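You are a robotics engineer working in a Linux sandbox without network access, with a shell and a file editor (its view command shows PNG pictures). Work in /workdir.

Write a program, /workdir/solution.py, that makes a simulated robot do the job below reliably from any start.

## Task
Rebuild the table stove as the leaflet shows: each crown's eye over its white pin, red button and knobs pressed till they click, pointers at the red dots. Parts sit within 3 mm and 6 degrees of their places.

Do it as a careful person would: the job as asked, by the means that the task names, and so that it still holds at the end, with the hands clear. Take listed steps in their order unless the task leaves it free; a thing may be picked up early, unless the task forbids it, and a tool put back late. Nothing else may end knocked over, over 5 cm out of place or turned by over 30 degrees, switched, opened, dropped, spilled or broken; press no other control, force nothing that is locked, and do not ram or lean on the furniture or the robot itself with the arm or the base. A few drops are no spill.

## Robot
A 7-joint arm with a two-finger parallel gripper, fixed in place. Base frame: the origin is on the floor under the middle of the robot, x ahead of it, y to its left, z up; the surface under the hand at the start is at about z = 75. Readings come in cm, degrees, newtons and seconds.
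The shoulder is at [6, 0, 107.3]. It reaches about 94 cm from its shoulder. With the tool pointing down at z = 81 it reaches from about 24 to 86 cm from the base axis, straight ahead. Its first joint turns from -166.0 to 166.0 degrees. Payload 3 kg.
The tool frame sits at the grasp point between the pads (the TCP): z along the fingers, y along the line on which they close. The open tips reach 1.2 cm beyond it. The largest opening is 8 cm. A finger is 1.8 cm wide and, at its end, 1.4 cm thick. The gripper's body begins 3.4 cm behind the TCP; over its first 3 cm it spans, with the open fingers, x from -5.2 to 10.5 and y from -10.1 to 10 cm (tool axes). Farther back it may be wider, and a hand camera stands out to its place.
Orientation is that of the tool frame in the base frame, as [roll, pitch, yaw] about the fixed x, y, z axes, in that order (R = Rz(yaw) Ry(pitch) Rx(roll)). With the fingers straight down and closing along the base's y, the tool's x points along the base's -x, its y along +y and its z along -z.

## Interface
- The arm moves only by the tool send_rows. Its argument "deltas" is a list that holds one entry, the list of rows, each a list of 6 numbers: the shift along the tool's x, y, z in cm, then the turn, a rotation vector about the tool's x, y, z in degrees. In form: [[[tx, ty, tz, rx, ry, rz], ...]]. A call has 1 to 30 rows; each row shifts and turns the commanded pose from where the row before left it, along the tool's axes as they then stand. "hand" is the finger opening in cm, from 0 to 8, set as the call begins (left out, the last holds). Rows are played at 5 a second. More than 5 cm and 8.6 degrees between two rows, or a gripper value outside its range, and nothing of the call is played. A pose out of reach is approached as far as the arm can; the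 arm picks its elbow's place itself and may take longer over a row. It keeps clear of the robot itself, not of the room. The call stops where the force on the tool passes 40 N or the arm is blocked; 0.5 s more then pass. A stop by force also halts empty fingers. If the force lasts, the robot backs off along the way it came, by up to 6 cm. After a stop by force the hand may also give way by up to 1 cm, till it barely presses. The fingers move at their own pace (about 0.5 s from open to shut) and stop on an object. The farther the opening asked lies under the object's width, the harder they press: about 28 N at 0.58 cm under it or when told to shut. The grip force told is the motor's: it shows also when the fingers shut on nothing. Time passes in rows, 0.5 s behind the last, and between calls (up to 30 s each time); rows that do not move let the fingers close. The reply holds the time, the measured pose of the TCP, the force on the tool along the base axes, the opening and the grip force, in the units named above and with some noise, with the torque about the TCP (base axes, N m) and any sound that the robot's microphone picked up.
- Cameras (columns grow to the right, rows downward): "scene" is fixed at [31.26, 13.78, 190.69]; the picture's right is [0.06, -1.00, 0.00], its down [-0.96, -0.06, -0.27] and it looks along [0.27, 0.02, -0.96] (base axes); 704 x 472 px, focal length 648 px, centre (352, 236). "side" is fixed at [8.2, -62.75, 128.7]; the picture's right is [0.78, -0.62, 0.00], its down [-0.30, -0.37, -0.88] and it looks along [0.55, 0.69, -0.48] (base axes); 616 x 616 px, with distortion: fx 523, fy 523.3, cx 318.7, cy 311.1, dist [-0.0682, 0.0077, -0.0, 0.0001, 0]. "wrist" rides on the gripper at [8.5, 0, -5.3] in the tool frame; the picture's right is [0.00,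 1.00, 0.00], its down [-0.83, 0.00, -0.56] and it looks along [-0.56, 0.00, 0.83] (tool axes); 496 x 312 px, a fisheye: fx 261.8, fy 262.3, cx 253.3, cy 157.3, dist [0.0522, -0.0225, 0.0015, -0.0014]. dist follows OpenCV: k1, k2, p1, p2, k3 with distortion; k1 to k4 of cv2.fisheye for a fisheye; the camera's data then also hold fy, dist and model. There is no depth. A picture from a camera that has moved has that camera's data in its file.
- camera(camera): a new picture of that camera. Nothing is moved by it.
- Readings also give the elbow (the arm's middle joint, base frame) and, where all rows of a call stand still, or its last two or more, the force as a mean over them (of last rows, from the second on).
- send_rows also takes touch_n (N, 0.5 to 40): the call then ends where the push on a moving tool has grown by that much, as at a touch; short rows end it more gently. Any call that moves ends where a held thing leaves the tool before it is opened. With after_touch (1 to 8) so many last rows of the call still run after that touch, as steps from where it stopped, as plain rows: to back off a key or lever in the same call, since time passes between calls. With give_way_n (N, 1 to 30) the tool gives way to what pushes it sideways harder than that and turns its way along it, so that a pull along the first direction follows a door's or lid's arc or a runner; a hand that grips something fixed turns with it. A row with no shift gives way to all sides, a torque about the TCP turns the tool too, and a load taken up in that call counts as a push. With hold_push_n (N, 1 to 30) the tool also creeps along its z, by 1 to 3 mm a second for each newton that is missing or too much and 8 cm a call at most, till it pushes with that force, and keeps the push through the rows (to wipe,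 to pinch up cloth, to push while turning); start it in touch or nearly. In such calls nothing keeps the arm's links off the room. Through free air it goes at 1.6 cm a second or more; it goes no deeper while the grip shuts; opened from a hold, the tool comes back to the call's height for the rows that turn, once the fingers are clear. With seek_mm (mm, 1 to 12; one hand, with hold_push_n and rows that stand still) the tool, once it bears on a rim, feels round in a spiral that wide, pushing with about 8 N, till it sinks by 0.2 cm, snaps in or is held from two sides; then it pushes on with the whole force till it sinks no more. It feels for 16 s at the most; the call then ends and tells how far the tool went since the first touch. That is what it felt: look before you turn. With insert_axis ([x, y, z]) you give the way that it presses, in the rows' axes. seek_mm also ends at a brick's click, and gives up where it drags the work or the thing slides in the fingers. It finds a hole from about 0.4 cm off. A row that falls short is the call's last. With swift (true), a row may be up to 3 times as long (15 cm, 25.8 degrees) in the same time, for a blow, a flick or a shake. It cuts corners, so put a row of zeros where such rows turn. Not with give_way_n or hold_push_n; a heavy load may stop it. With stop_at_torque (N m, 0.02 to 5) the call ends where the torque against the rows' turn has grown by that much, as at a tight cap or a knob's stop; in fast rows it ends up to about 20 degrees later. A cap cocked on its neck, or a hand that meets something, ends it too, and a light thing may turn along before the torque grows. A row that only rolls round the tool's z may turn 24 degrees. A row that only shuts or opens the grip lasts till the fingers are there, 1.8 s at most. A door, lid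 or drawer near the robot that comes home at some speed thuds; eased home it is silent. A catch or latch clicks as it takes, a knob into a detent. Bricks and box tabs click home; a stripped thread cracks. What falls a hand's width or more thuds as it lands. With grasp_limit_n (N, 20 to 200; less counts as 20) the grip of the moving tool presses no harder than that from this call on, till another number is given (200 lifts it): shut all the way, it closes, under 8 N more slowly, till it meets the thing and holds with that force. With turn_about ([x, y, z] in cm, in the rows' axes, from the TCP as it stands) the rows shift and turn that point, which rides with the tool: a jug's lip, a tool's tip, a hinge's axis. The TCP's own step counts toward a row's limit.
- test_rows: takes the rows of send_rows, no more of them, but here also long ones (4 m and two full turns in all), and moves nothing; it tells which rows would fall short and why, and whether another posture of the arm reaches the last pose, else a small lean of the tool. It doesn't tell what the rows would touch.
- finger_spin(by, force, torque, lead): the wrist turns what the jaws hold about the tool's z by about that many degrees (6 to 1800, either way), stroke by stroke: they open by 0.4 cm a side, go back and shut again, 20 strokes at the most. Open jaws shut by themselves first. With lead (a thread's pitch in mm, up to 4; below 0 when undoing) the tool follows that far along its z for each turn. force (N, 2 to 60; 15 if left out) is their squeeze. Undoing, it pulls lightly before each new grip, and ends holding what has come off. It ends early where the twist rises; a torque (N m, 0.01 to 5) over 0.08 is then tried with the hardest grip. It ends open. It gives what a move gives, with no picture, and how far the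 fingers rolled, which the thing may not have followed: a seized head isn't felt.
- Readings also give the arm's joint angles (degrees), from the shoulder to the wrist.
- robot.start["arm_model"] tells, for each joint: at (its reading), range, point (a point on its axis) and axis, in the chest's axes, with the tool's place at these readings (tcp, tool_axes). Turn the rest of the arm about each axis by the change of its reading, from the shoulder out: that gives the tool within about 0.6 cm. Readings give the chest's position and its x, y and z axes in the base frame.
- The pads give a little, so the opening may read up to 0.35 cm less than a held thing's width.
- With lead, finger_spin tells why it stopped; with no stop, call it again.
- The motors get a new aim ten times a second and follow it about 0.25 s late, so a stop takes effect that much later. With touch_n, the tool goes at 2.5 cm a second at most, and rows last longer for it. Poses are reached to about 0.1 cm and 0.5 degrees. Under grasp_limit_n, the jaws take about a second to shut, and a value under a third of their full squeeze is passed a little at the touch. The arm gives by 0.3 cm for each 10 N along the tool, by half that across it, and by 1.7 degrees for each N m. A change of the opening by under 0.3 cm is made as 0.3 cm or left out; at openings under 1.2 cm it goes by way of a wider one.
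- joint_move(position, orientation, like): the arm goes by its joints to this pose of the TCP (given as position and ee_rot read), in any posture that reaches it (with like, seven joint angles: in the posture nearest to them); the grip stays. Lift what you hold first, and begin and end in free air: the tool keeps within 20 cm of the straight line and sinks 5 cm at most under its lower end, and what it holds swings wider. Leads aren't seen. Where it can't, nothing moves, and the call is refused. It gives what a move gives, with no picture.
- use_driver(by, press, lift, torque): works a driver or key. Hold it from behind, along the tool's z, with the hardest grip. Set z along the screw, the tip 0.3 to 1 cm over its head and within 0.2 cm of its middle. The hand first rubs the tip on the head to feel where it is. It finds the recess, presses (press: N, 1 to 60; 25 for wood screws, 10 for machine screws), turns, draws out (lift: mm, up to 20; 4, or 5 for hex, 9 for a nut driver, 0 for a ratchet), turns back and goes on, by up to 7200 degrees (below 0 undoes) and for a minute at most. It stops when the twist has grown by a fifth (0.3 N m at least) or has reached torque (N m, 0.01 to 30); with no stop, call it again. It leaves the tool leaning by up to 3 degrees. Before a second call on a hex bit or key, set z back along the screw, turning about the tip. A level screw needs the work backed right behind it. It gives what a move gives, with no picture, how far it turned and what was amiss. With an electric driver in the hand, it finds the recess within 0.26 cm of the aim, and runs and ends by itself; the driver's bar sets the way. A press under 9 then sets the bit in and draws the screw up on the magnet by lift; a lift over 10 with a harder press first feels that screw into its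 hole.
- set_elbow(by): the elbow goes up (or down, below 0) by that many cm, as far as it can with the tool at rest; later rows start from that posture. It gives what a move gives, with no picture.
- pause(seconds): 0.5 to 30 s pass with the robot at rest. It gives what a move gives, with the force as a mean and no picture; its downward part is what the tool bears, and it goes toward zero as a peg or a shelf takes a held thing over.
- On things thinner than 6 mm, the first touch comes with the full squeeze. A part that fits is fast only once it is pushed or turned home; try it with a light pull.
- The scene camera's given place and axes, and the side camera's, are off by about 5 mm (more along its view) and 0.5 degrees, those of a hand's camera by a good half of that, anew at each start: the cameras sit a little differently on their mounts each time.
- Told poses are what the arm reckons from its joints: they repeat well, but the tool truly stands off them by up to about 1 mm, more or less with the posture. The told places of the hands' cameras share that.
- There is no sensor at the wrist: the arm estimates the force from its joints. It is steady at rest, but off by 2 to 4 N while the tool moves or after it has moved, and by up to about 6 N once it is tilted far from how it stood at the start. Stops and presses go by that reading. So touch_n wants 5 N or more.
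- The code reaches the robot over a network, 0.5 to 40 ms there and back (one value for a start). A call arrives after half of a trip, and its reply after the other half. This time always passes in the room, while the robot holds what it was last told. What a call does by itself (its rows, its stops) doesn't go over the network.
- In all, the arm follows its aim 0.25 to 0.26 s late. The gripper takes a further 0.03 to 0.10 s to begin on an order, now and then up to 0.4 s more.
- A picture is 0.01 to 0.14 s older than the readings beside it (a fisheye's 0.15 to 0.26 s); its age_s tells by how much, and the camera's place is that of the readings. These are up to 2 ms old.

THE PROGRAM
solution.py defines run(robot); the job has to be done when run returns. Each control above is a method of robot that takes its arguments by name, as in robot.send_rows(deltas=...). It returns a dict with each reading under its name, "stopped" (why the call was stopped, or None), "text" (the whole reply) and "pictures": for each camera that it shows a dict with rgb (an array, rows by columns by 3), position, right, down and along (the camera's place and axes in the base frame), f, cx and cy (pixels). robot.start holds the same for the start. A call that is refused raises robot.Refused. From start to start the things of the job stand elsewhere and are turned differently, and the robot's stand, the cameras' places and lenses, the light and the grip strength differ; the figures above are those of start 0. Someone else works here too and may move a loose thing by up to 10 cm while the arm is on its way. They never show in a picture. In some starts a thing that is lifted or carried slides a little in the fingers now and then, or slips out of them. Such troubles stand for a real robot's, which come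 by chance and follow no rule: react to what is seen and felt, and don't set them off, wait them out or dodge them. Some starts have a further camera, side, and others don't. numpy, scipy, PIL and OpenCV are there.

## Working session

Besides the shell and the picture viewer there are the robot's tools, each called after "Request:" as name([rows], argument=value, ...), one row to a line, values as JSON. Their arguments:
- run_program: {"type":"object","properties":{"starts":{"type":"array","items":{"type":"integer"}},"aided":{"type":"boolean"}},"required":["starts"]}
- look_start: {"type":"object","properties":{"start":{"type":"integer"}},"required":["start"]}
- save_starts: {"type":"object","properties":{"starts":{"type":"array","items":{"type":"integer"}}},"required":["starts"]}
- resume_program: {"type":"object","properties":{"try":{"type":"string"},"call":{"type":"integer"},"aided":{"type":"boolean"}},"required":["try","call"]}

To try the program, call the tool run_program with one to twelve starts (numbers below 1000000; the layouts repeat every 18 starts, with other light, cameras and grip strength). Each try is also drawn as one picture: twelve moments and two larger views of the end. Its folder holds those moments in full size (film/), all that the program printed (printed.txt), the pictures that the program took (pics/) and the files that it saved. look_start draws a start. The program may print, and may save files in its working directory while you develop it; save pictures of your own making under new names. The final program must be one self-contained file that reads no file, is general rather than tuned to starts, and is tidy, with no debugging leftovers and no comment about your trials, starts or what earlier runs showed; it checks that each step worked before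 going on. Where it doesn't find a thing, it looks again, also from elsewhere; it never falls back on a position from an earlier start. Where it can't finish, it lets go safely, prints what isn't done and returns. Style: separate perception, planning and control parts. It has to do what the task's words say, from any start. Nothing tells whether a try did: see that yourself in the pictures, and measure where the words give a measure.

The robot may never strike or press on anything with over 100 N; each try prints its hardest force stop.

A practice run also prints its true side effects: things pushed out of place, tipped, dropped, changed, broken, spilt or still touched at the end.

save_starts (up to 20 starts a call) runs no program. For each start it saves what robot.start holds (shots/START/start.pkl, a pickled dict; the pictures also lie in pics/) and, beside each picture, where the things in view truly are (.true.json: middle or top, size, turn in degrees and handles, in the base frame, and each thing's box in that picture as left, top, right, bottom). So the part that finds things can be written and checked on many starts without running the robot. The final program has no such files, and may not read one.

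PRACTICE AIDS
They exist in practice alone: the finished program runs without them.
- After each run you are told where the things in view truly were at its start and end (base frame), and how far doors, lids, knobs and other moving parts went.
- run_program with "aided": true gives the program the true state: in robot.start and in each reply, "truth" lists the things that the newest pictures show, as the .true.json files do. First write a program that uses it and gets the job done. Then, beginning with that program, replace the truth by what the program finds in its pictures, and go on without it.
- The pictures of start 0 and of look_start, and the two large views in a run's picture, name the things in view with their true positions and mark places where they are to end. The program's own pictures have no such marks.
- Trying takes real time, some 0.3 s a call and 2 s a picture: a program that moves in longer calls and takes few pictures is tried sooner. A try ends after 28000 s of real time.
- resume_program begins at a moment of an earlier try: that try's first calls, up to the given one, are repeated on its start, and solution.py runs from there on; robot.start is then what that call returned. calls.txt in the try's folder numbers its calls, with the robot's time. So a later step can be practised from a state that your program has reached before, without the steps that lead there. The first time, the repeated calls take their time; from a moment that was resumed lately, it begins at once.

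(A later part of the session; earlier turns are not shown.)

Request:
run_program(starts=[228,229,230,231,232,233,234,235,236,237,238,239])

```text
start 228: the program ran to its end; ended at 700 s after 478 calls; force stops 0; side effects: none; picture: runs/075_start228/film.png
truly, at the start (base frame, cm): cream table stove middle [62.7, 21.0, 80.0], turned -90.0 degrees; steel drip ring middle [56.5, 56.0, 76.9], turned -90.0 degrees; large brass crown middle [77.4, 44.4, 77.2], turned -115.0 degrees; large black burner lid middle [68.2, 44.6, 76.9], turned -90.0 degrees; round pan support middle [73.5, 56.2, 78.5], turned -100.0 degrees; steel drip ring middle [48.9, -16.9, 76.9], turned 178.0 degrees; small brass crown middle [77.4, -2.3, 77.2], turned -65.0 degrees; small black burner lid middle [66.3, -1.3, 76.9], turned -87.0 degrees; round pan support middle [71.5, -21.3, 78.0], turned 96.0 degrees; black stove knob middle [60.5, 44.6, 77.4], turned -60.0 degrees; black stove knob middle [60.5, -2.6, 77.4], turned -120.0 degrees; red spark button middle [43.7, -6.1, 75.9], turned 2.0 degrees; grey stove board middle [65.7, 21.0, 75.6], turned -90.0 degrees
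truly, at the end (base frame, cm): cream table stove middle [62.7, 21.0, 80.0], turned -90.0 degrees; steel drip ring middle [65.1, 29.9, 82.4], turned -165.0 degrees; large brass crown middle [65.6, 29.9, 83.2], turned -91.0 degrees; large black burner lid middle [65.1, 29.8, 84.3], turned -11.0 degrees; round pan support middle [65.1, 29.8, 84.0], turned 0.0 degrees; steel drip ring middle [65.1, 12.2, 82.4], turned -161.0 degrees; small brass crown middle [65.7, 12.3, 83.2], turned -90.0 degrees; small black burner lid middle [65.1, 12.3, 84.3], turned 11.0 degrees; round pan support middle [65.1, 12.2, 84.0], turned 0.0 degrees; black stove knob middle [53.4, 29.8, 83.0], turned -90.0 degrees; black stove knob middle [53.4, 12.2, 83.0], turned -89.0 degrees; red spark button middle [53.4, 21.0, 82.6], turned 8.0 degrees
The right knob: it is no longer where it was.
The stove is rebuilt.

start 229: the program ran to its end; ended at 664 s after 467 calls; force stops 0; side effects: none; picture: runs/075_start229/film.png
truly, at the start (base frame, cm): cream table stove middle [62.7, 21.0, 80.0], turned -90.0 degrees; steel drip ring middle [56.5, 56.0, 76.9], turned -90.0 degrees; large brass crown middle [77.4, 44.4, 77.2], turned -115.0 degrees; large black burner lid middle [68.2, 44.6, 76.9], turned -90.0 degrees; round pan support middle [73.5, 56.2, 78.5], turned -100.0 degrees; steel drip ring middle [49.3, -15.8, 76.9], turned 135.0 degrees; small brass crown middle [77.4, -2.4, 77.2], turned -65.0 degrees; small black burner lid middle [68.2, -2.6, 76.9], turned -90.0 degrees; round pan support middle [73.5, -14.2, 78.5], turned -80.0 degrees; black stove knob middle [60.5, 44.6, 77.4], turned -60.0 degrees; black stove knob middle [60.9, -10.5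, 77.4], turned 104.0 degrees; red spark button middle [46.4, -4.1, 75.9], turned 68.0 degrees
truly, at the end (base frame, cm): cream table stove middle [62.7, 21.0, 80.0], turned -90.0 degrees; steel drip ring middle [65.0, 29.8, 82.4], turned -170.0 degrees; large brass crown middle [65.6, 29.9, 83.2], turned -90.0 degrees; large black burner lid middle [65.1, 29.8, 84.3], turned 104.0 degrees; round pan support middle [65.1, 29.7, 84.0], turned 0.0 degrees; steel drip ring middle [65.1, 12.3, 82.4], turned 164.0 degrees; small brass crown middle [65.6, 12.2, 83.2], turned -90.0 degrees; small black burner lid middle [65.1, 12.3, 84.3], turned 130.0 degrees; round pan support middle [65.1, 12.2, 84.0], turned -180.0 degrees; black stove knob middle [53.4, 29.8, 83.0], turned -91.0 degrees; black stove knob middle [53.4, 12.2, 83.0], turned -91.0 degrees; red spark button middle [53.4, 21.0, 82.6], turned 53.0 degrees
The stove is rebuilt.

start 230: the program ran to its end; ended at 705 s after 498 calls; force stops 0; side effects: none; picture: runs/075_start230/film.png
truly, at the start (base frame, cm): cream table stove middle [55.5, 9.5, 79.4], turned -159.0 degrees; steel drip ring middle [56.5, 46.0, 76.9], turned -90.0 degrees; large brass crown middle [77.4, 34.4, 77.2], turned -115.0 degrees; large black burner lid middle [68.2, 34.6, 76.9], turned -90.0 degrees; round pan support middle [73.5, 46.2, 78.5], turned -100.0 degrees; steel drip ring middle [52.2, -28.4, 76.9], turned -135.0 degrees; small brass crown middle [82.3, -15.0, 77.2], turned -57.0 degrees; small black burner lid middle [68.2, -12.6, 76.9], turned -90.0 degrees; round pan support middle [74.2, -31.0, 78.0], turned 106.0 degrees; black stove knob middle [60.5, 34.6, 77.4], turned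 -60.0 degrees; black stove knob middle [60.5, -12.6, 77.4], turned -120.0 degrees; red spark button middle [53.3, -15.2, 77.1], turned 10.0 degrees
truly, at the end (base frame, cm): cream table stove middle [55.5, 9.5, 79.4], turned -159.0 degrees; steel drip ring middle [64.5, 10.4, 82.2], turned 134.0 degrees; large brass crown middle [64.5, 9.8, 83.0], turned -159.0 degrees; large black burner lid middle [64.4, 10.4, 84.1], turned 30.0 degrees; round pan support middle [64.3, 10.3, 83.8], turned 21.0 degrees; steel drip ring middle [48.0, 3.9, 81.5], turned -80.0 degrees; small brass crown middle [48.2, 3.6, 82.3], turned -159.0 degrees; small black burner lid middle [47.9, 4.0, 83.4], turned -135.0 degrees; round pan support middle [48.0, 3.9, 83.1], turned -159.0 degrees; black stove knob middle [60.2, 21.3, 82.7], turned -159.0 degrees; black stove knob middle [43.8, 15.0, 82.0], turned -159.0 degrees; red spark button middle [52.0, 18.1, 82.0], turned 49.0 degrees
The stove is rebuilt.

start 231: the program ran to its end; ended at 1178 s after 732 calls; force stops 0; side effects: none; picture: runs/075_start231/film.png
truly, at the start (base frame, cm): cream table stove middle [62.7, 21.0, 80.0], turned -90.0 degrees; steel drip ring middle [56.5, 56.0, 76.9], turned -90.0 degrees; large brass crown middle [77.4, 44.4, 77.2], turned -115.0 degrees; large black burner lid middle [68.2, 44.6, 76.9], turned -90.0 degrees; round pan support middle [73.5, 56.2, 78.5], turned -100.0 degrees; steel drip ring middle [48.5, -18.9, 76.6], turned -17.0 degrees; small brass crown middle [77.4, -2.3, 77.2], turned -65.0 degrees; small black burner lid middle [68.2, -2.6, 76.9], turned -90.0 degrees; round pan support middle [77.9, -22.6, 78.0], turned -68.0 degrees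; black stove knob middle [60.5, 44.6, 77.4], turned -60.0 degrees; black stove knob middle [61.5, -9.2, 77.4], turned 6.0 degrees; red spark button middle [53.5, -4.9, 77.1], turned -132.0 degrees
truly, at the end (base frame, cm): cream table stove middle [62.7, 21.0, 80.0], turned -90.0 degrees; steel drip ring middle [65.0, 29.9, 82.4], turned -166.0 degrees; large brass crown middle [65.7, 29.8, 83.2], turned -90.0 degrees; large black burner lid middle [65.2, 29.8, 84.3], turned -63.0 degrees; round pan support middle [65.1, 29.9, 84.0], turned 0.0 degrees; steel drip ring middle [65.1, 12.2, 82.4], turned -28.0 degrees; small brass crown middle [65.6, 12.2, 83.2], turned -90.0 degrees; small black burner lid middle [65.1, 12.1, 84.3], turned -107.0 degrees; round pan support middle [65.1, 12.3, 84.0], turned -90.0 degrees; black stove knob middle [53.4, 29.8, 83.0], turned -90.0 degrees; black stove knob middle [47.0, 14.9, 76.2], turned 151.0 degrees; red spark button middle [36.3, 30.1, 75.9], turned -39.0 degrees; grey stove board middle [65.7, 21.0, 75.6], turned -90.0 degrees
The right pan support: it slipped out of the fingers.
The right pan support: the fingers did not close on the cloth.
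The right knob: no grasp is in reach.
The right knob: no grasp is in reach.
The right knob: no grasp is in reach.
The right knob: no grasp is in reach.
The right knob: no grasp is in reach.
Stopped: too many attempts have failed.
Not done: the right knob is not on its seat; the red button is not on its seat.

start 232: the program ran to its end; ended at 711 s after 478 calls; force stops 0; side effects: none; picture: runs/075_start232/film.png
truly, at the start (base frame, cm): cream table stove middle [56.3, 15.7, 79.4], turned -15.0 degrees; steel drip ring middle [56.5, 51.0, 76.9], turned -90.0 degrees; large brass crown middle [77.4, 39.4, 77.2], turned -115.0 degrees; large black burner lid middle [68.2, 39.6, 76.9], turned -90.0 degrees; round pan support middle [73.5, 51.2, 78.5], turned -100.0 degrees; steel drip ring middle [49.8, -19.7, 76.9], turned 60.0 degrees; small brass crown middle [78.0, -10.0, 77.2], turned 22.0 degrees; small black burner lid middle [68.2, -7.6, 76.9], turned -90.0 degrees; round pan support middle [73.8, -23.6, 78.5], turned 18.0 degrees; black stove knob middle [59.6, 37.5, 77.4], turned 110.0 degrees; black stove knob middle [57.3, -8.2, 77.4], turned -100.0 degrees; red spark button middle [53.2, -7.6, 77.1], turned -90.0 degrees; grey stove board middle [65.7, 16.0, 75.6], turned -90.0 degrees
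truly, at the end (base frame, cm): cream table stove middle [56.3, 15.7, 79.4], turned -15.0 degrees; steel drip ring middle [48.2, 20.4, 81.5], turned -176.0 degrees; large brass crown middle [48.4, 20.9, 82.3], turned -15.0 degrees; large black burner lid middle [48.2, 20.4, 83.4], turned -79.0 degrees; round pan support middle [48.3, 20.4, 83.1], turned 75.0 degrees; steel drip ring middle [65.4, 15.8, 82.2], turned -124.0 degrees; small brass crown middle [65.4, 16.2, 83.0], turned -15.0 degrees; small black burner lid middle [65.3, 15.7, 84.1], turned -24.0 degrees; round pan support middle [65.3, 15.8, 83.8], turned -15.0 degrees; black stove knob middle [45.2, 9.1, 82.0], turned -15.0 degrees; black stove knob middle [62.2, 4.5, 82.7], turned -15.0 degrees; red spark button middle [53.7, 6.8, 82.0], turned -130.0 degrees
The stove is rebuilt.

start 233: the program ran to its end; ended at 719 s after 496 calls; force stops 0; side effects: none; picture: runs/075_start233/film.png
truly, at the start (base frame, cm): cream table stove middle [62.7, 21.0, 80.0], turned -90.0 degrees; steel drip ring middle [56.5, 56.0, 76.9], turned -90.0 degrees; large brass crown middle [77.4, 44.4, 77.2], turned -115.0 degrees; large black burner lid middle [68.2, 44.6, 76.9], turned -90.0 degrees; round pan support middle [73.5, 56.2, 78.5], turned -100.0 degrees; steel drip ring middle [53.2, -23.4, 76.7], turned 41.0 degrees; small brass crown middle [77.4, -2.4, 77.2], turned -65.0 degrees; small black burner lid middle [68.2, -2.6, 76.9], turned -90.0 degrees; round pan support middle [75.0, -21.6, 78.0], turned 35.0 degrees; black stove knob middle [60.5, 44.6, 77.4], turned -60.0 degrees; black stove knob middle [60.5, -2.6, 77.4], turned -120.0 degrees; red spark button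 middle [45.9, -11.8, 75.9], turned -49.0 degrees; grey stove board middle [65.7, 21.0, 75.6], turned -90.0 degrees
truly, at the end (base frame, cm): cream table stove middle [62.7, 21.0, 80.0], turned -90.0 degrees; steel drip ring middle [65.0, 29.8, 82.4], turned -165.0 degrees; large brass crown middle [65.6, 29.8, 83.2], turned -92.0 degrees; large black burner lid middle [65.1, 29.8, 84.3], turned -175.0 degrees; round pan support middle [65.2, 29.7, 84.0], turned 0.0 degrees; steel drip ring middle [65.1, 12.1, 82.4], turned -70.0 degrees; small brass crown middle [65.6, 12.2, 83.2], turned -90.0 degrees; small black burner lid middle [65.0, 12.3, 84.3], turned 174.0 degrees; round pan support middle [65.1, 12.3, 84.0], turned -90.0 degrees; black stove knob middle [53.4, 29.8, 83.0], turned -90.0 degrees; black stove knob middle [53.4, 12.2, 83.0], turned -91.0 degrees; red spark button middle [53.4, 21.0, 82.6], turned -30.0 degrees
The left knob: it can't be seated as it is held.
The stove is rebuilt.

start 234: the program ran to its end; ended at 712 s after 479 calls; force stops 0; side effects: none; picture: runs/075_start234/film.png
truly, at the start (base frame, cm): cream table stove middle [58.4, 20.5, 79.4], turned 176.0 degrees; steel drip ring middle [56.5, 56.0, 76.9], turned -90.0 degrees; large brass crown middle [77.4, 44.4, 77.2], turned -115.0 degrees; large black burner lid middle [68.2, 44.6, 76.9], turned -90.0 degrees; round pan support middle [73.5, 56.2, 78.5], turned -100.0 degrees; steel drip ring middle [47.6, -18.1, 76.7], turned -56.0 degrees; small brass crown middle [79.1, -5.6, 77.2], turned -124.0 degrees; small black burner lid middle [64.7, 0.9, 76.9], turned -163.0 degrees; round pan support middle [68.8, -22.4, 78.0],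 turned 57.0 degrees; black stove knob middle [60.5, 44.6, 77.4], turned -60.0 degrees; black stove knob middle [54.5, -4.4, 77.4], turned 69.0 degrees; red spark button middle [44.2, -4.5, 75.9], turned -118.0 degrees
truly, at the end (base frame, cm): cream table stove middle [58.4, 20.5, 79.4], turned 176.0 degrees; steel drip ring middle [66.9, 17.3, 82.2], turned -44.0 degrees; large brass crown middle [66.8, 16.9, 83.0], turned 175.0 degrees; large black burner lid middle [66.9, 17.5, 84.1], turned -31.0 degrees; round pan support middle [49.3, 18.8, 83.1], turned -4.0 degrees; steel drip ring middle [49.3, 18.7, 81.5], turned -78.0 degrees; small brass crown middle [49.2, 18.3, 82.3], turned 175.0 degrees; small black burner lid middle [49.2, 18.8, 83.4], turned -33.0 degrees; round pan support middle [66.8, 17.4, 83.8], turned -94.0 degrees; black stove knob middle [67.8, 29.1, 82.7], turned 175.0 degrees; black stove knob middle [50.2, 30.5, 82.0], turned 176.0 degrees; red spark button middle [59.0, 29.8, 82.0], turned -18.0 degrees
The large lid: it is no longer where it was.
The stove is rebuilt.

start 235: the program ran to its end; ended at 1199 s after 759 calls; force stops 4, the hardest at 44 N; side effects: none; picture: runs/075_start235/film.png
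truly, at the start (base frame, cm): cream table stove middle [62.7, 21.0, 80.0], turned -90.0 degrees; steel drip ring middle [56.5, 56.0, 76.9], turned -90.0 degrees; large brass crown middle [77.4, 44.4, 77.2], turned -115.0 degrees; large black burner lid middle [68.2, 44.6, 76.9], turned -90.0 degrees; round pan support middle [73.5, 56.2, 78.5], turned -100.0 degrees; steel drip ring middle [54.5, -20.1, 76.9], turned 172.0 degrees; small brass crown middle [77.4, -2.3, 77.2], turned -65.0 degrees; small black burner lid middle [68.2, -2.6, 76.9], turned -90.0 degrees; round pan support middle [78.3, -17.0, 78.0], turned 7.0 degrees; black stove knob middle [60.5, 44.6, 77.4], turned -60.0 degrees; black stove knob middle [58.4, -10.0, 77.4], turned 101.0 degrees; red spark button middle [55.4, -5.6, 77.1], turned -168.0 degrees; grey stove board middle [65.7, 21.0, 75.6], turned -90.0 degrees
truly, at the end (base frame, cm): cream table stove middle [62.7, 21.0, 80.0], turned -90.0 degrees; steel drip ring middle [65.0, 29.8, 82.4], turned -164.0 degrees; large brass crown middle [65.7, 29.8, 83.2], turned -91.0 degrees; large black burner lid middle [65.1, 29.9, 84.3], turned 166.0 degrees; round pan support middle [65.1, 29.8, 84.0], turned 0.0 degrees; steel drip ring middle [65.1, 12.2, 82.4], turned 151.0 degrees; small brass crown middle [65.6, 12.2, 83.2], turned -90.0 degrees; small black burner lid middle [65.1, 12.3, 84.3], turned 144.0 degrees; round pan support middle [65.1, 12.3, 84.0], turned 0.0 degrees; black stove knob middle [53.4, 29.8, 83.0], turned -90.0 degrees; black stove knob middle [53.4, 12.2, 83.0], turned -89.0 degrees; red spark button middle [53.4, 21.0, 82.6], turned -144.0 degrees
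The stove is rebuilt.

start 236: the program ran to its end; ended at 1164 s after 755 calls; force stops 2, the hardest at 42 N; side effects: none; picture: runs/075_start236/film.png
truly, at the start (base frame, cm): cream table stove middle [67.7, 16.0, 80.0], turned -90.0 degrees; steel drip ring middle [61.5, 51.0, 76.9], turned -90.0 degrees; large brass crown middle [82.4, 39.4, 77.2], turned -115.0 degrees; large black burner lid middle [73.2, 39.6, 76.9], turned -90.0 degrees; round pan support middle [78.5, 51.2, 78.5], turned -100.0 degrees; steel drip ring middle [52.5, -18.4, 76.7], turned 143.0 degrees; small brass crown middle [81.7, -9.8, 77.2], turned 61.0 degrees; small black burner lid middle [73.2, -7.6, 76.9], turned -90.0 degrees; round pan support middle [83.8, -24.5, 78.0], turned 14.0 degrees; black stove knob middle [65.5, 39.6, 77.4], turned -60.0 degrees; black stove knob middle [65.5, -7.6, 77.4], turned -120.0 degrees; red spark button middle [63.9, -12.5, 77.1], turned 161.0 degrees
truly, at the end (base frame, cm): cream table stove middle [67.7, 16.0, 80.0], turned -90.0 degrees; steel drip ring middle [70.1, 24.8, 82.4], turned -159.0 degrees; large brass crown middle [70.7, 24.8, 83.2], turned -89.0 degrees; large black burner lid middle [70.1, 24.8, 84.3], turned -38.0 degrees; round pan support middle [70.2, 24.8, 84.0], turned 0.0 degrees; steel drip ring middle [70.1, 7.2, 82.4], turned 106.0 degrees; small brass crown middle [70.7, 7.2, 83.2], turned -90.0 degrees; small black burner lid middle [70.3, 7.2, 84.3], turned -34.0 degrees; round pan support middle [70.1, 7.3, 84.0], turned 0.0 degrees; black stove knob middle [58.4, 24.8, 83.0], turned -90.0 degrees; black stove knob middle [58.4, 7.2, 83.0], turned -90.0 degrees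; red spark button middle [58.4, 16.0, 82.6], turned 54.0 degrees
The stove is rebuilt.

start 237: the program ran to its end; ended at 785 s after 529 calls; force stops 0; side effects: none; picture: runs/075_start237/film.png
truly, at the start (base frame, cm): cream table stove middle [43.6, 52.1, 80.0], turned -45.0 degrees; steel drip ring middle [14.5, 72.5, 76.9], turned -45.0 degrees; large brass crown middle [37.5, 79.0, 77.2], turned -70.0 degrees; large black burner lid middle [30.8, 72.7, 76.9], turned -45.0 degrees; round pan support middle [26.4, 84.6, 78.5], turned -55.0 degrees; steel drip ring middle [64.6, 22.0, 76.9], turned -48.0 degrees; small brass crown middle [70.5, 46.0, 77.2], turned -20.0 degrees; small black burner lid middle [64.2, 39.3, 76.9], turned -45.0 degrees; round pan support middle [76.2, 34.9, 78.5], turned -35.0 degrees; black stove knob middle [20.8, 60.0, 77.4], turned -1.0 degrees; black stove knob middle [58.8, 33.9, 77.4], turned -75.0 degrees; red spark button middle [52.8, 20.6, 75.9], turned -23.0 degrees
truly, at the end (base frame, cm): cream table stove middle [43.6, 52.1, 80.0], turned -45.0 degrees; steel drip ring middle [39.0, 60.0, 82.4], turned -119.0 degrees; large brass crown middle [39.5, 60.4, 83.2], turned -46.0 degrees; large black burner lid middle [39.1, 60.0, 84.3], turned -160.0 degrees; round pan support middle [39.1, 60.1, 84.0], turned -135.0 degrees; steel drip ring middle [51.6, 47.5, 82.4], turned -22.0 degrees; small brass crown middle [52.0, 48.0, 83.2], turned -45.0 degrees; small black burner lid middle [51.6, 47.6, 84.3], turned 39.0 degrees; round pan support middle [51.5, 47.6, 84.0], turned 135.0 degrees; black stove knob middle [30.8, 51.8, 83.0], turned -45.0 degrees; black stove knob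 middle [43.3, 39.3, 83.0], turned -44.0 degrees; red spark button middle [37.1, 45.5, 82.6], turned -33.0 degrees
The right pan support: it slipped out of the fingers.
The right knob: it is no longer where it was.
The stove is rebuilt.

start 238: the program ran to its end; ended at 705 s after 483 calls; force stops 0; side effects: none; picture: runs/075_start238/film.png
truly, at the start (base frame, cm): cream table stove middle [63.4, 20.9, 79.4], turned 0.0 degrees; steel drip ring middle [61.5, 51.0, 76.9], turned -90.0 degrees; large brass crown middle [82.4, 39.4, 77.2], turned -115.0 degrees; large black burner lid middle [73.2, 39.6, 76.9], turned -90.0 degrees; round pan support middle [78.5, 51.2, 78.5], turned -100.0 degrees; steel drip ring middle [55.9, -26.2, 76.6], turned -34.0 degrees; small brass crown middle [82.4, -7.3, 77.2], turned -65.0 degrees; small black burner lid middle [73.2, -7.6, 76.9], turned -90.0 degrees; round pan support middle [73.7, -25.3, 78.0], turned 176.0 degrees; black stove knob middle [65.5, 39.6, 77.4], turned -60.0 degrees; black stove knob middle [61.5, -14.4, 77.4], turned -144.0 degrees; red spark button middle [53.2, -13.8, 75.9], turned 92.0 degrees
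truly, at the end (base frame, cm): cream table stove middle [63.4, 20.9, 79.4], turned 0.0 degrees; steel drip ring middle [72.1, 23.4, 82.2], turned -170.0 degrees; large brass crown middle [54.4, 23.9, 82.3], turned 0.0 degrees; large black burner lid middle [54.4, 23.3, 83.4], turned -74.0 degrees; round pan support middle [72.0, 23.4, 83.8], turned -180.0 degrees; steel drip ring middle [54.6, 23.4, 81.5], turned 149.0 degrees; small brass crown middle [72.1, 23.9, 83.0], turned -1.0 degrees; small black burner lid middle [72.0, 23.3, 84.1], turned 23.0 degrees; round pan support middle [54.5, 23.3, 83.1], turned -180.0 degrees; black stove knob middle [72.2, 11.7, 82.7], turned 0.0 degrees; black stove knob middle [54.6, 11.6, 82.0], turned 0.0 degrees; red spark button middle [63.4, 11.6, 82.0], turned -164.0 degrees
The left drip ring: it is no longer where it was.
The stove is rebuilt.

start 239: the program ran to its end; ended at 694 s after 463 calls; force stops 0; side effects: none; picture: runs/075_start239/film.png
truly, at the start (base frame, cm): cream table stove middle [62.7, 21.0, 80.0], turned -90.0 degrees; steel drip ring middle [56.5, 56.0, 76.9], turned -90.0 degrees; large brass crown middle [77.4, 44.4, 77.2], turned -115.0 degrees; large black burner lid middle [68.2, 44.6, 76.9], turned -90.0 degrees; round pan support middle [73.5, 56.2, 78.5], turned -100.0 degrees; steel drip ring middle [55.1, -23.9, 76.6], turned 118.0 degrees; small brass crown middle [77.4, -2.4, 77.2], turned -65.0 degrees; small black burner lid middle [68.2, -2.6, 76.9], turned -90.0 degrees; round pan support middle [75.5, -17.8, 78.5], turned -60.0 degrees; black stove knob middle [60.5, 44.6, 77.4], turned -60.0 degrees; black stove knob middle [56.3, -8.7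, 77.4], turned 156.0 degrees; red spark button middle [45.3, -8.3, 75.9], turned -177.0 degrees
truly, at the end (base frame, cm): cream table stove middle [62.7, 21.0, 80.0], turned -90.0 degrees; steel drip ring middle [65.1, 29.8, 82.4], turned -161.0 degrees; large brass crown middle [65.7, 29.8, 83.2], turned -91.0 degrees; large black burner lid middle [65.2, 29.8, 84.3], turned -40.0 degrees; round pan support middle [65.1, 29.8, 84.0], turned 0.0 degrees; steel drip ring middle [65.1, 12.0, 82.4], turned -12.0 degrees; small brass crown middle [65.6, 12.2, 83.2], turned -90.0 degrees; small black burner lid middle [65.0, 12.3, 84.3], turned -167.0 degrees; round pan support middle [65.1, 12.2, 84.0], turned -180.0 degrees; black stove knob middle [53.4, 29.8, 83.0], turned -91.0 degrees; black stove knob middle [53.4, 12.2, 83.0], turned -90.0 degrees; red spark button middle [53.4, 21.0, 82.6], turned -169.0 degrees
The stove is rebuilt.
```

```bash
cd /workdir; ls runs | tail -15; wc -l solution.py; cat runs/075_start231/printed.txt | tail -40
```

```text
071_start227
073_start216
074_start217
075_start228
075_start229
075_start230
075_start231
075_start232
075_start233
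075_start234
075_start235
075_start236
075_start237
075_start238
075_start239
2588 solution.py
The right pan support: it slipped out of the fingers.
The right pan support: the fingers did not close on the cloth.
The right knob: no grasp is in reach.
The right knob: no grasp is in reach.
The right knob: no grasp is in reach.
The right knob: no grasp is in reach.
The right knob: no grasp is in reach.
Stopped: too many attempts have failed.
Not done: the right knob is not on its seat; the red button is not on its seat.
```

View /workdir/runs/075_start231/film.png

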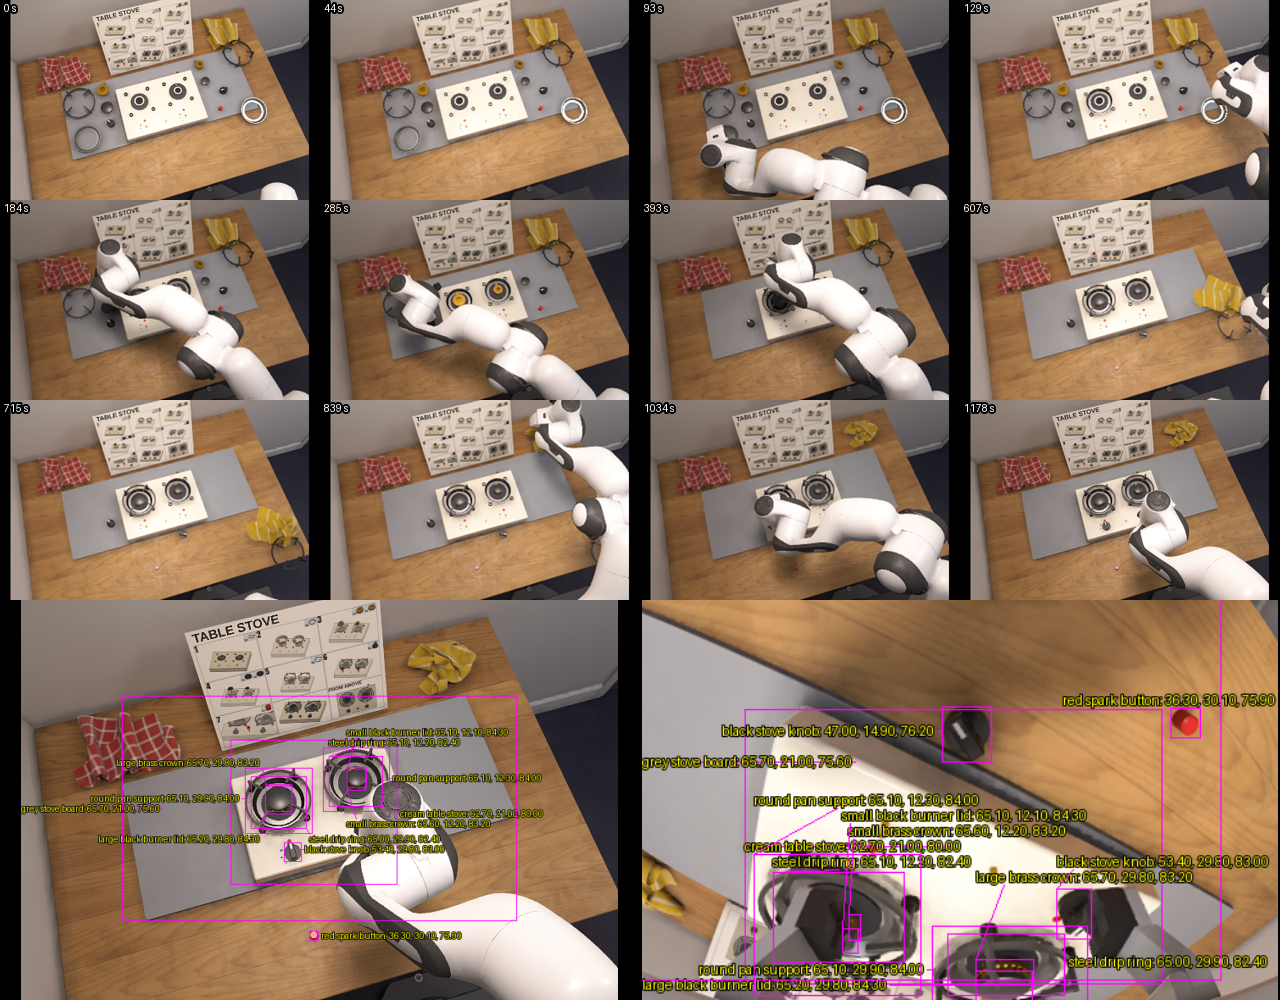

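```bash
cd /workdir; ls runs/075_start231 runs/075_start231/pics | head -120; wc -l runs/075_start231/calls.txt; awk 'NR>=1' runs/075_start231/calls.txt | cut -c1-200 | sed -n 150,260p
```

```text
runs/075_start231:
calls.txt
film
film.png
pics
printed.txt
solution.py

runs/075_start231/pics:
000_scene.json
000_scene.png
000_side.json
000_side.png
000_wrist.json
000_wrist.png
004_wrist.json
004_wrist.png
008_wrist.json
008_wrist.png
011_wrist.json
011_wrist.png
016_wrist.json
016_wrist.png
020_wrist.json
020_wrist.png
024_wrist.json
024_wrist.png
027_scene.json
027_scene.png
034_wrist.json
034_wrist.png
041_wrist.json
041_wrist.png
047_wrist.json
047_wrist.png
056_wrist.json
056_wrist.png
062_wrist.json
062_wrist.png
066_wrist.json
066_wrist.png
077_wrist.json
077_wrist.png
082_wrist.json
082_wrist.png
088_wrist.json
088_wrist.png
094_wrist.json
094_wrist.png
102_wrist.json
102_wrist.png
108_wrist.json
108_wrist.png
112_wrist.json
112_wrist.png
124_wrist.json
124_wrist.png
128_wrist.json
128_wrist.png
131_wrist.json
131_wrist.png
137_wrist.json
137_wrist.png
145_wrist.json
145_wrist.png
149_wrist.json
149_wrist.png
154_wrist.json
154_wrist.png
163_wrist.json
163_wrist.png
166_wrist.json
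166_wrist.png
169_wrist.json
169_wrist.png
175_wrist.json
175_wrist.png
183_wrist.json
183_wrist.png
187_wrist.json
187_wrist.png
190_wrist.json
190_wrist.png
200_wrist.json
200_wrist.png
203_wrist.json
203_wrist.png
207_wrist.json
207_wrist.png
212_wrist.json
212_wrist.png
220_wrist.json
220_wrist.png
224_wrist.json
224_wrist.png
228_wrist.json
228_wrist.png
238_wrist.json
238_wrist.png
241_wrist.json
241_wrist.png
244_wrist.json
244_wrist.png
250_wrist.json
250_wrist.png
256_wrist.json
256_wrist.png
261_wrist.json
261_wrist.png
265_wrist.json
265_wrist.png
273_wrist.json
273_wrist.png
277_wrist.json
277_wrist.png
280_wrist.json
280_wrist.png
285_wrist.json
285_wrist.png
293_wrist.json
732 runs/075_start231/calls.txt
150 237.5 s send_rows
151 239.8 s send_rows
152 241.0 s send_rows
153 241.0 s camera
154 242.3 s send_rows
155 244.6 s send_rows
156 245.8 s send_rows
157 245.8 s camera
158 247.2 s send_rows
159 248.3 s send_rows
160 248.3 s camera
161 249.4 s send_rows
162 250.2 s send_rows
163 251.3 s send_rows
164 254.9 s send_rows
165 256.4 s send_rows
166 258.0 s send_rows
167 259.5 s send_rows
168 260.6 s send_rows
169 260.7 s camera
170 263.3 s send_rows
171 264.5 s send_rows
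172 264.5 s camera
173 267.5 s send_rows
174 268.6 s send_rows
175 268.6 s camera
176 271.5 s send_rows
177 273.9 s send_rows
178 275.4 s send_rows
179 276.6 s send_rows
180 276.6 s camera
181 277.4 s send_rows
182 278.1 s send_rows
183 280.7 s send_rows
184 282.2 s send_rows
185 284.6 s send_rows
186 285.7 s send_rows
187 285.7 s camera
188 287.0 s send_rows
189 289.2 s send_rows
190 290.3 s send_rows
191 290.4 s camera
192 291.7 s send_rows
193 292.4 s send_rows
194 293.6 s send_rows
195 293.6 s camera
196 294.7 s send_rows
197 295.4 s send_rows
198 296.6 s send_rows
199 299.6 s send_rows
200 301.2 s send_rows
201 302.7 s send_rows
202 304.3 s send_rows
203 305.4 s send_rows
204 305.4 s camera
205 308.3 s send_rows
206 309.4 s send_rows
207 309.4 s camera
208 312.4 s send_rows
209 313.5 s send_rows
210 313.6 s camera
211 316.0 s send_rows
212 317.6 s send_rows
213 319.1 s send_rows
214 320.3 s send_rows
215 320.3 s camera
216 321.1 s send_rows
217 323.6 s send_rows
218 325.2 s send_rows
219 327.5 s send_rows
220 328.6 s send_rows
221 328.7 s camera
222 329.9 s send_rows
223 332.1 s send_rows
224 333.2 s send_rows
225 333.2 s camera
226 334.6 s send_rows
227 335.3 s send_rows
228 336.5 s send_rows
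229 336.5 s camera
230 337.6 s send_rows
231 338.8 s send_rows
232 341.9 s send_rows
233 343.4 s send_rows
234 345.0 s send_rows
235 346.5 s send_rows
236 347.6 s send_rows
237 347.7 s camera
238 350.6 s send_rows
239 351.8 s send_rows
240 351.8 s camera
241 354.0 s send_rows
242 355.1 s send_rows
243 355.1 s camera
244 358.2 s send_rows
245 364.6 s send_rows
246 365.9 s send_rows
247 367.1 s send_rows
248 367.1 s camera
249 367.9 s send_rows
250 368.7 s send_rows
251 371.2 s send_rows
252 372.7 s send_rows
253 375.2 s send_rows
254 376.3 s send_rows
255 376.4 s camera
256 379.2 s send_rows
257 385.8 s send_rows
258 387.3 s send_rows
259 388.0 s send_rows
260 389.2 s send_rows
```

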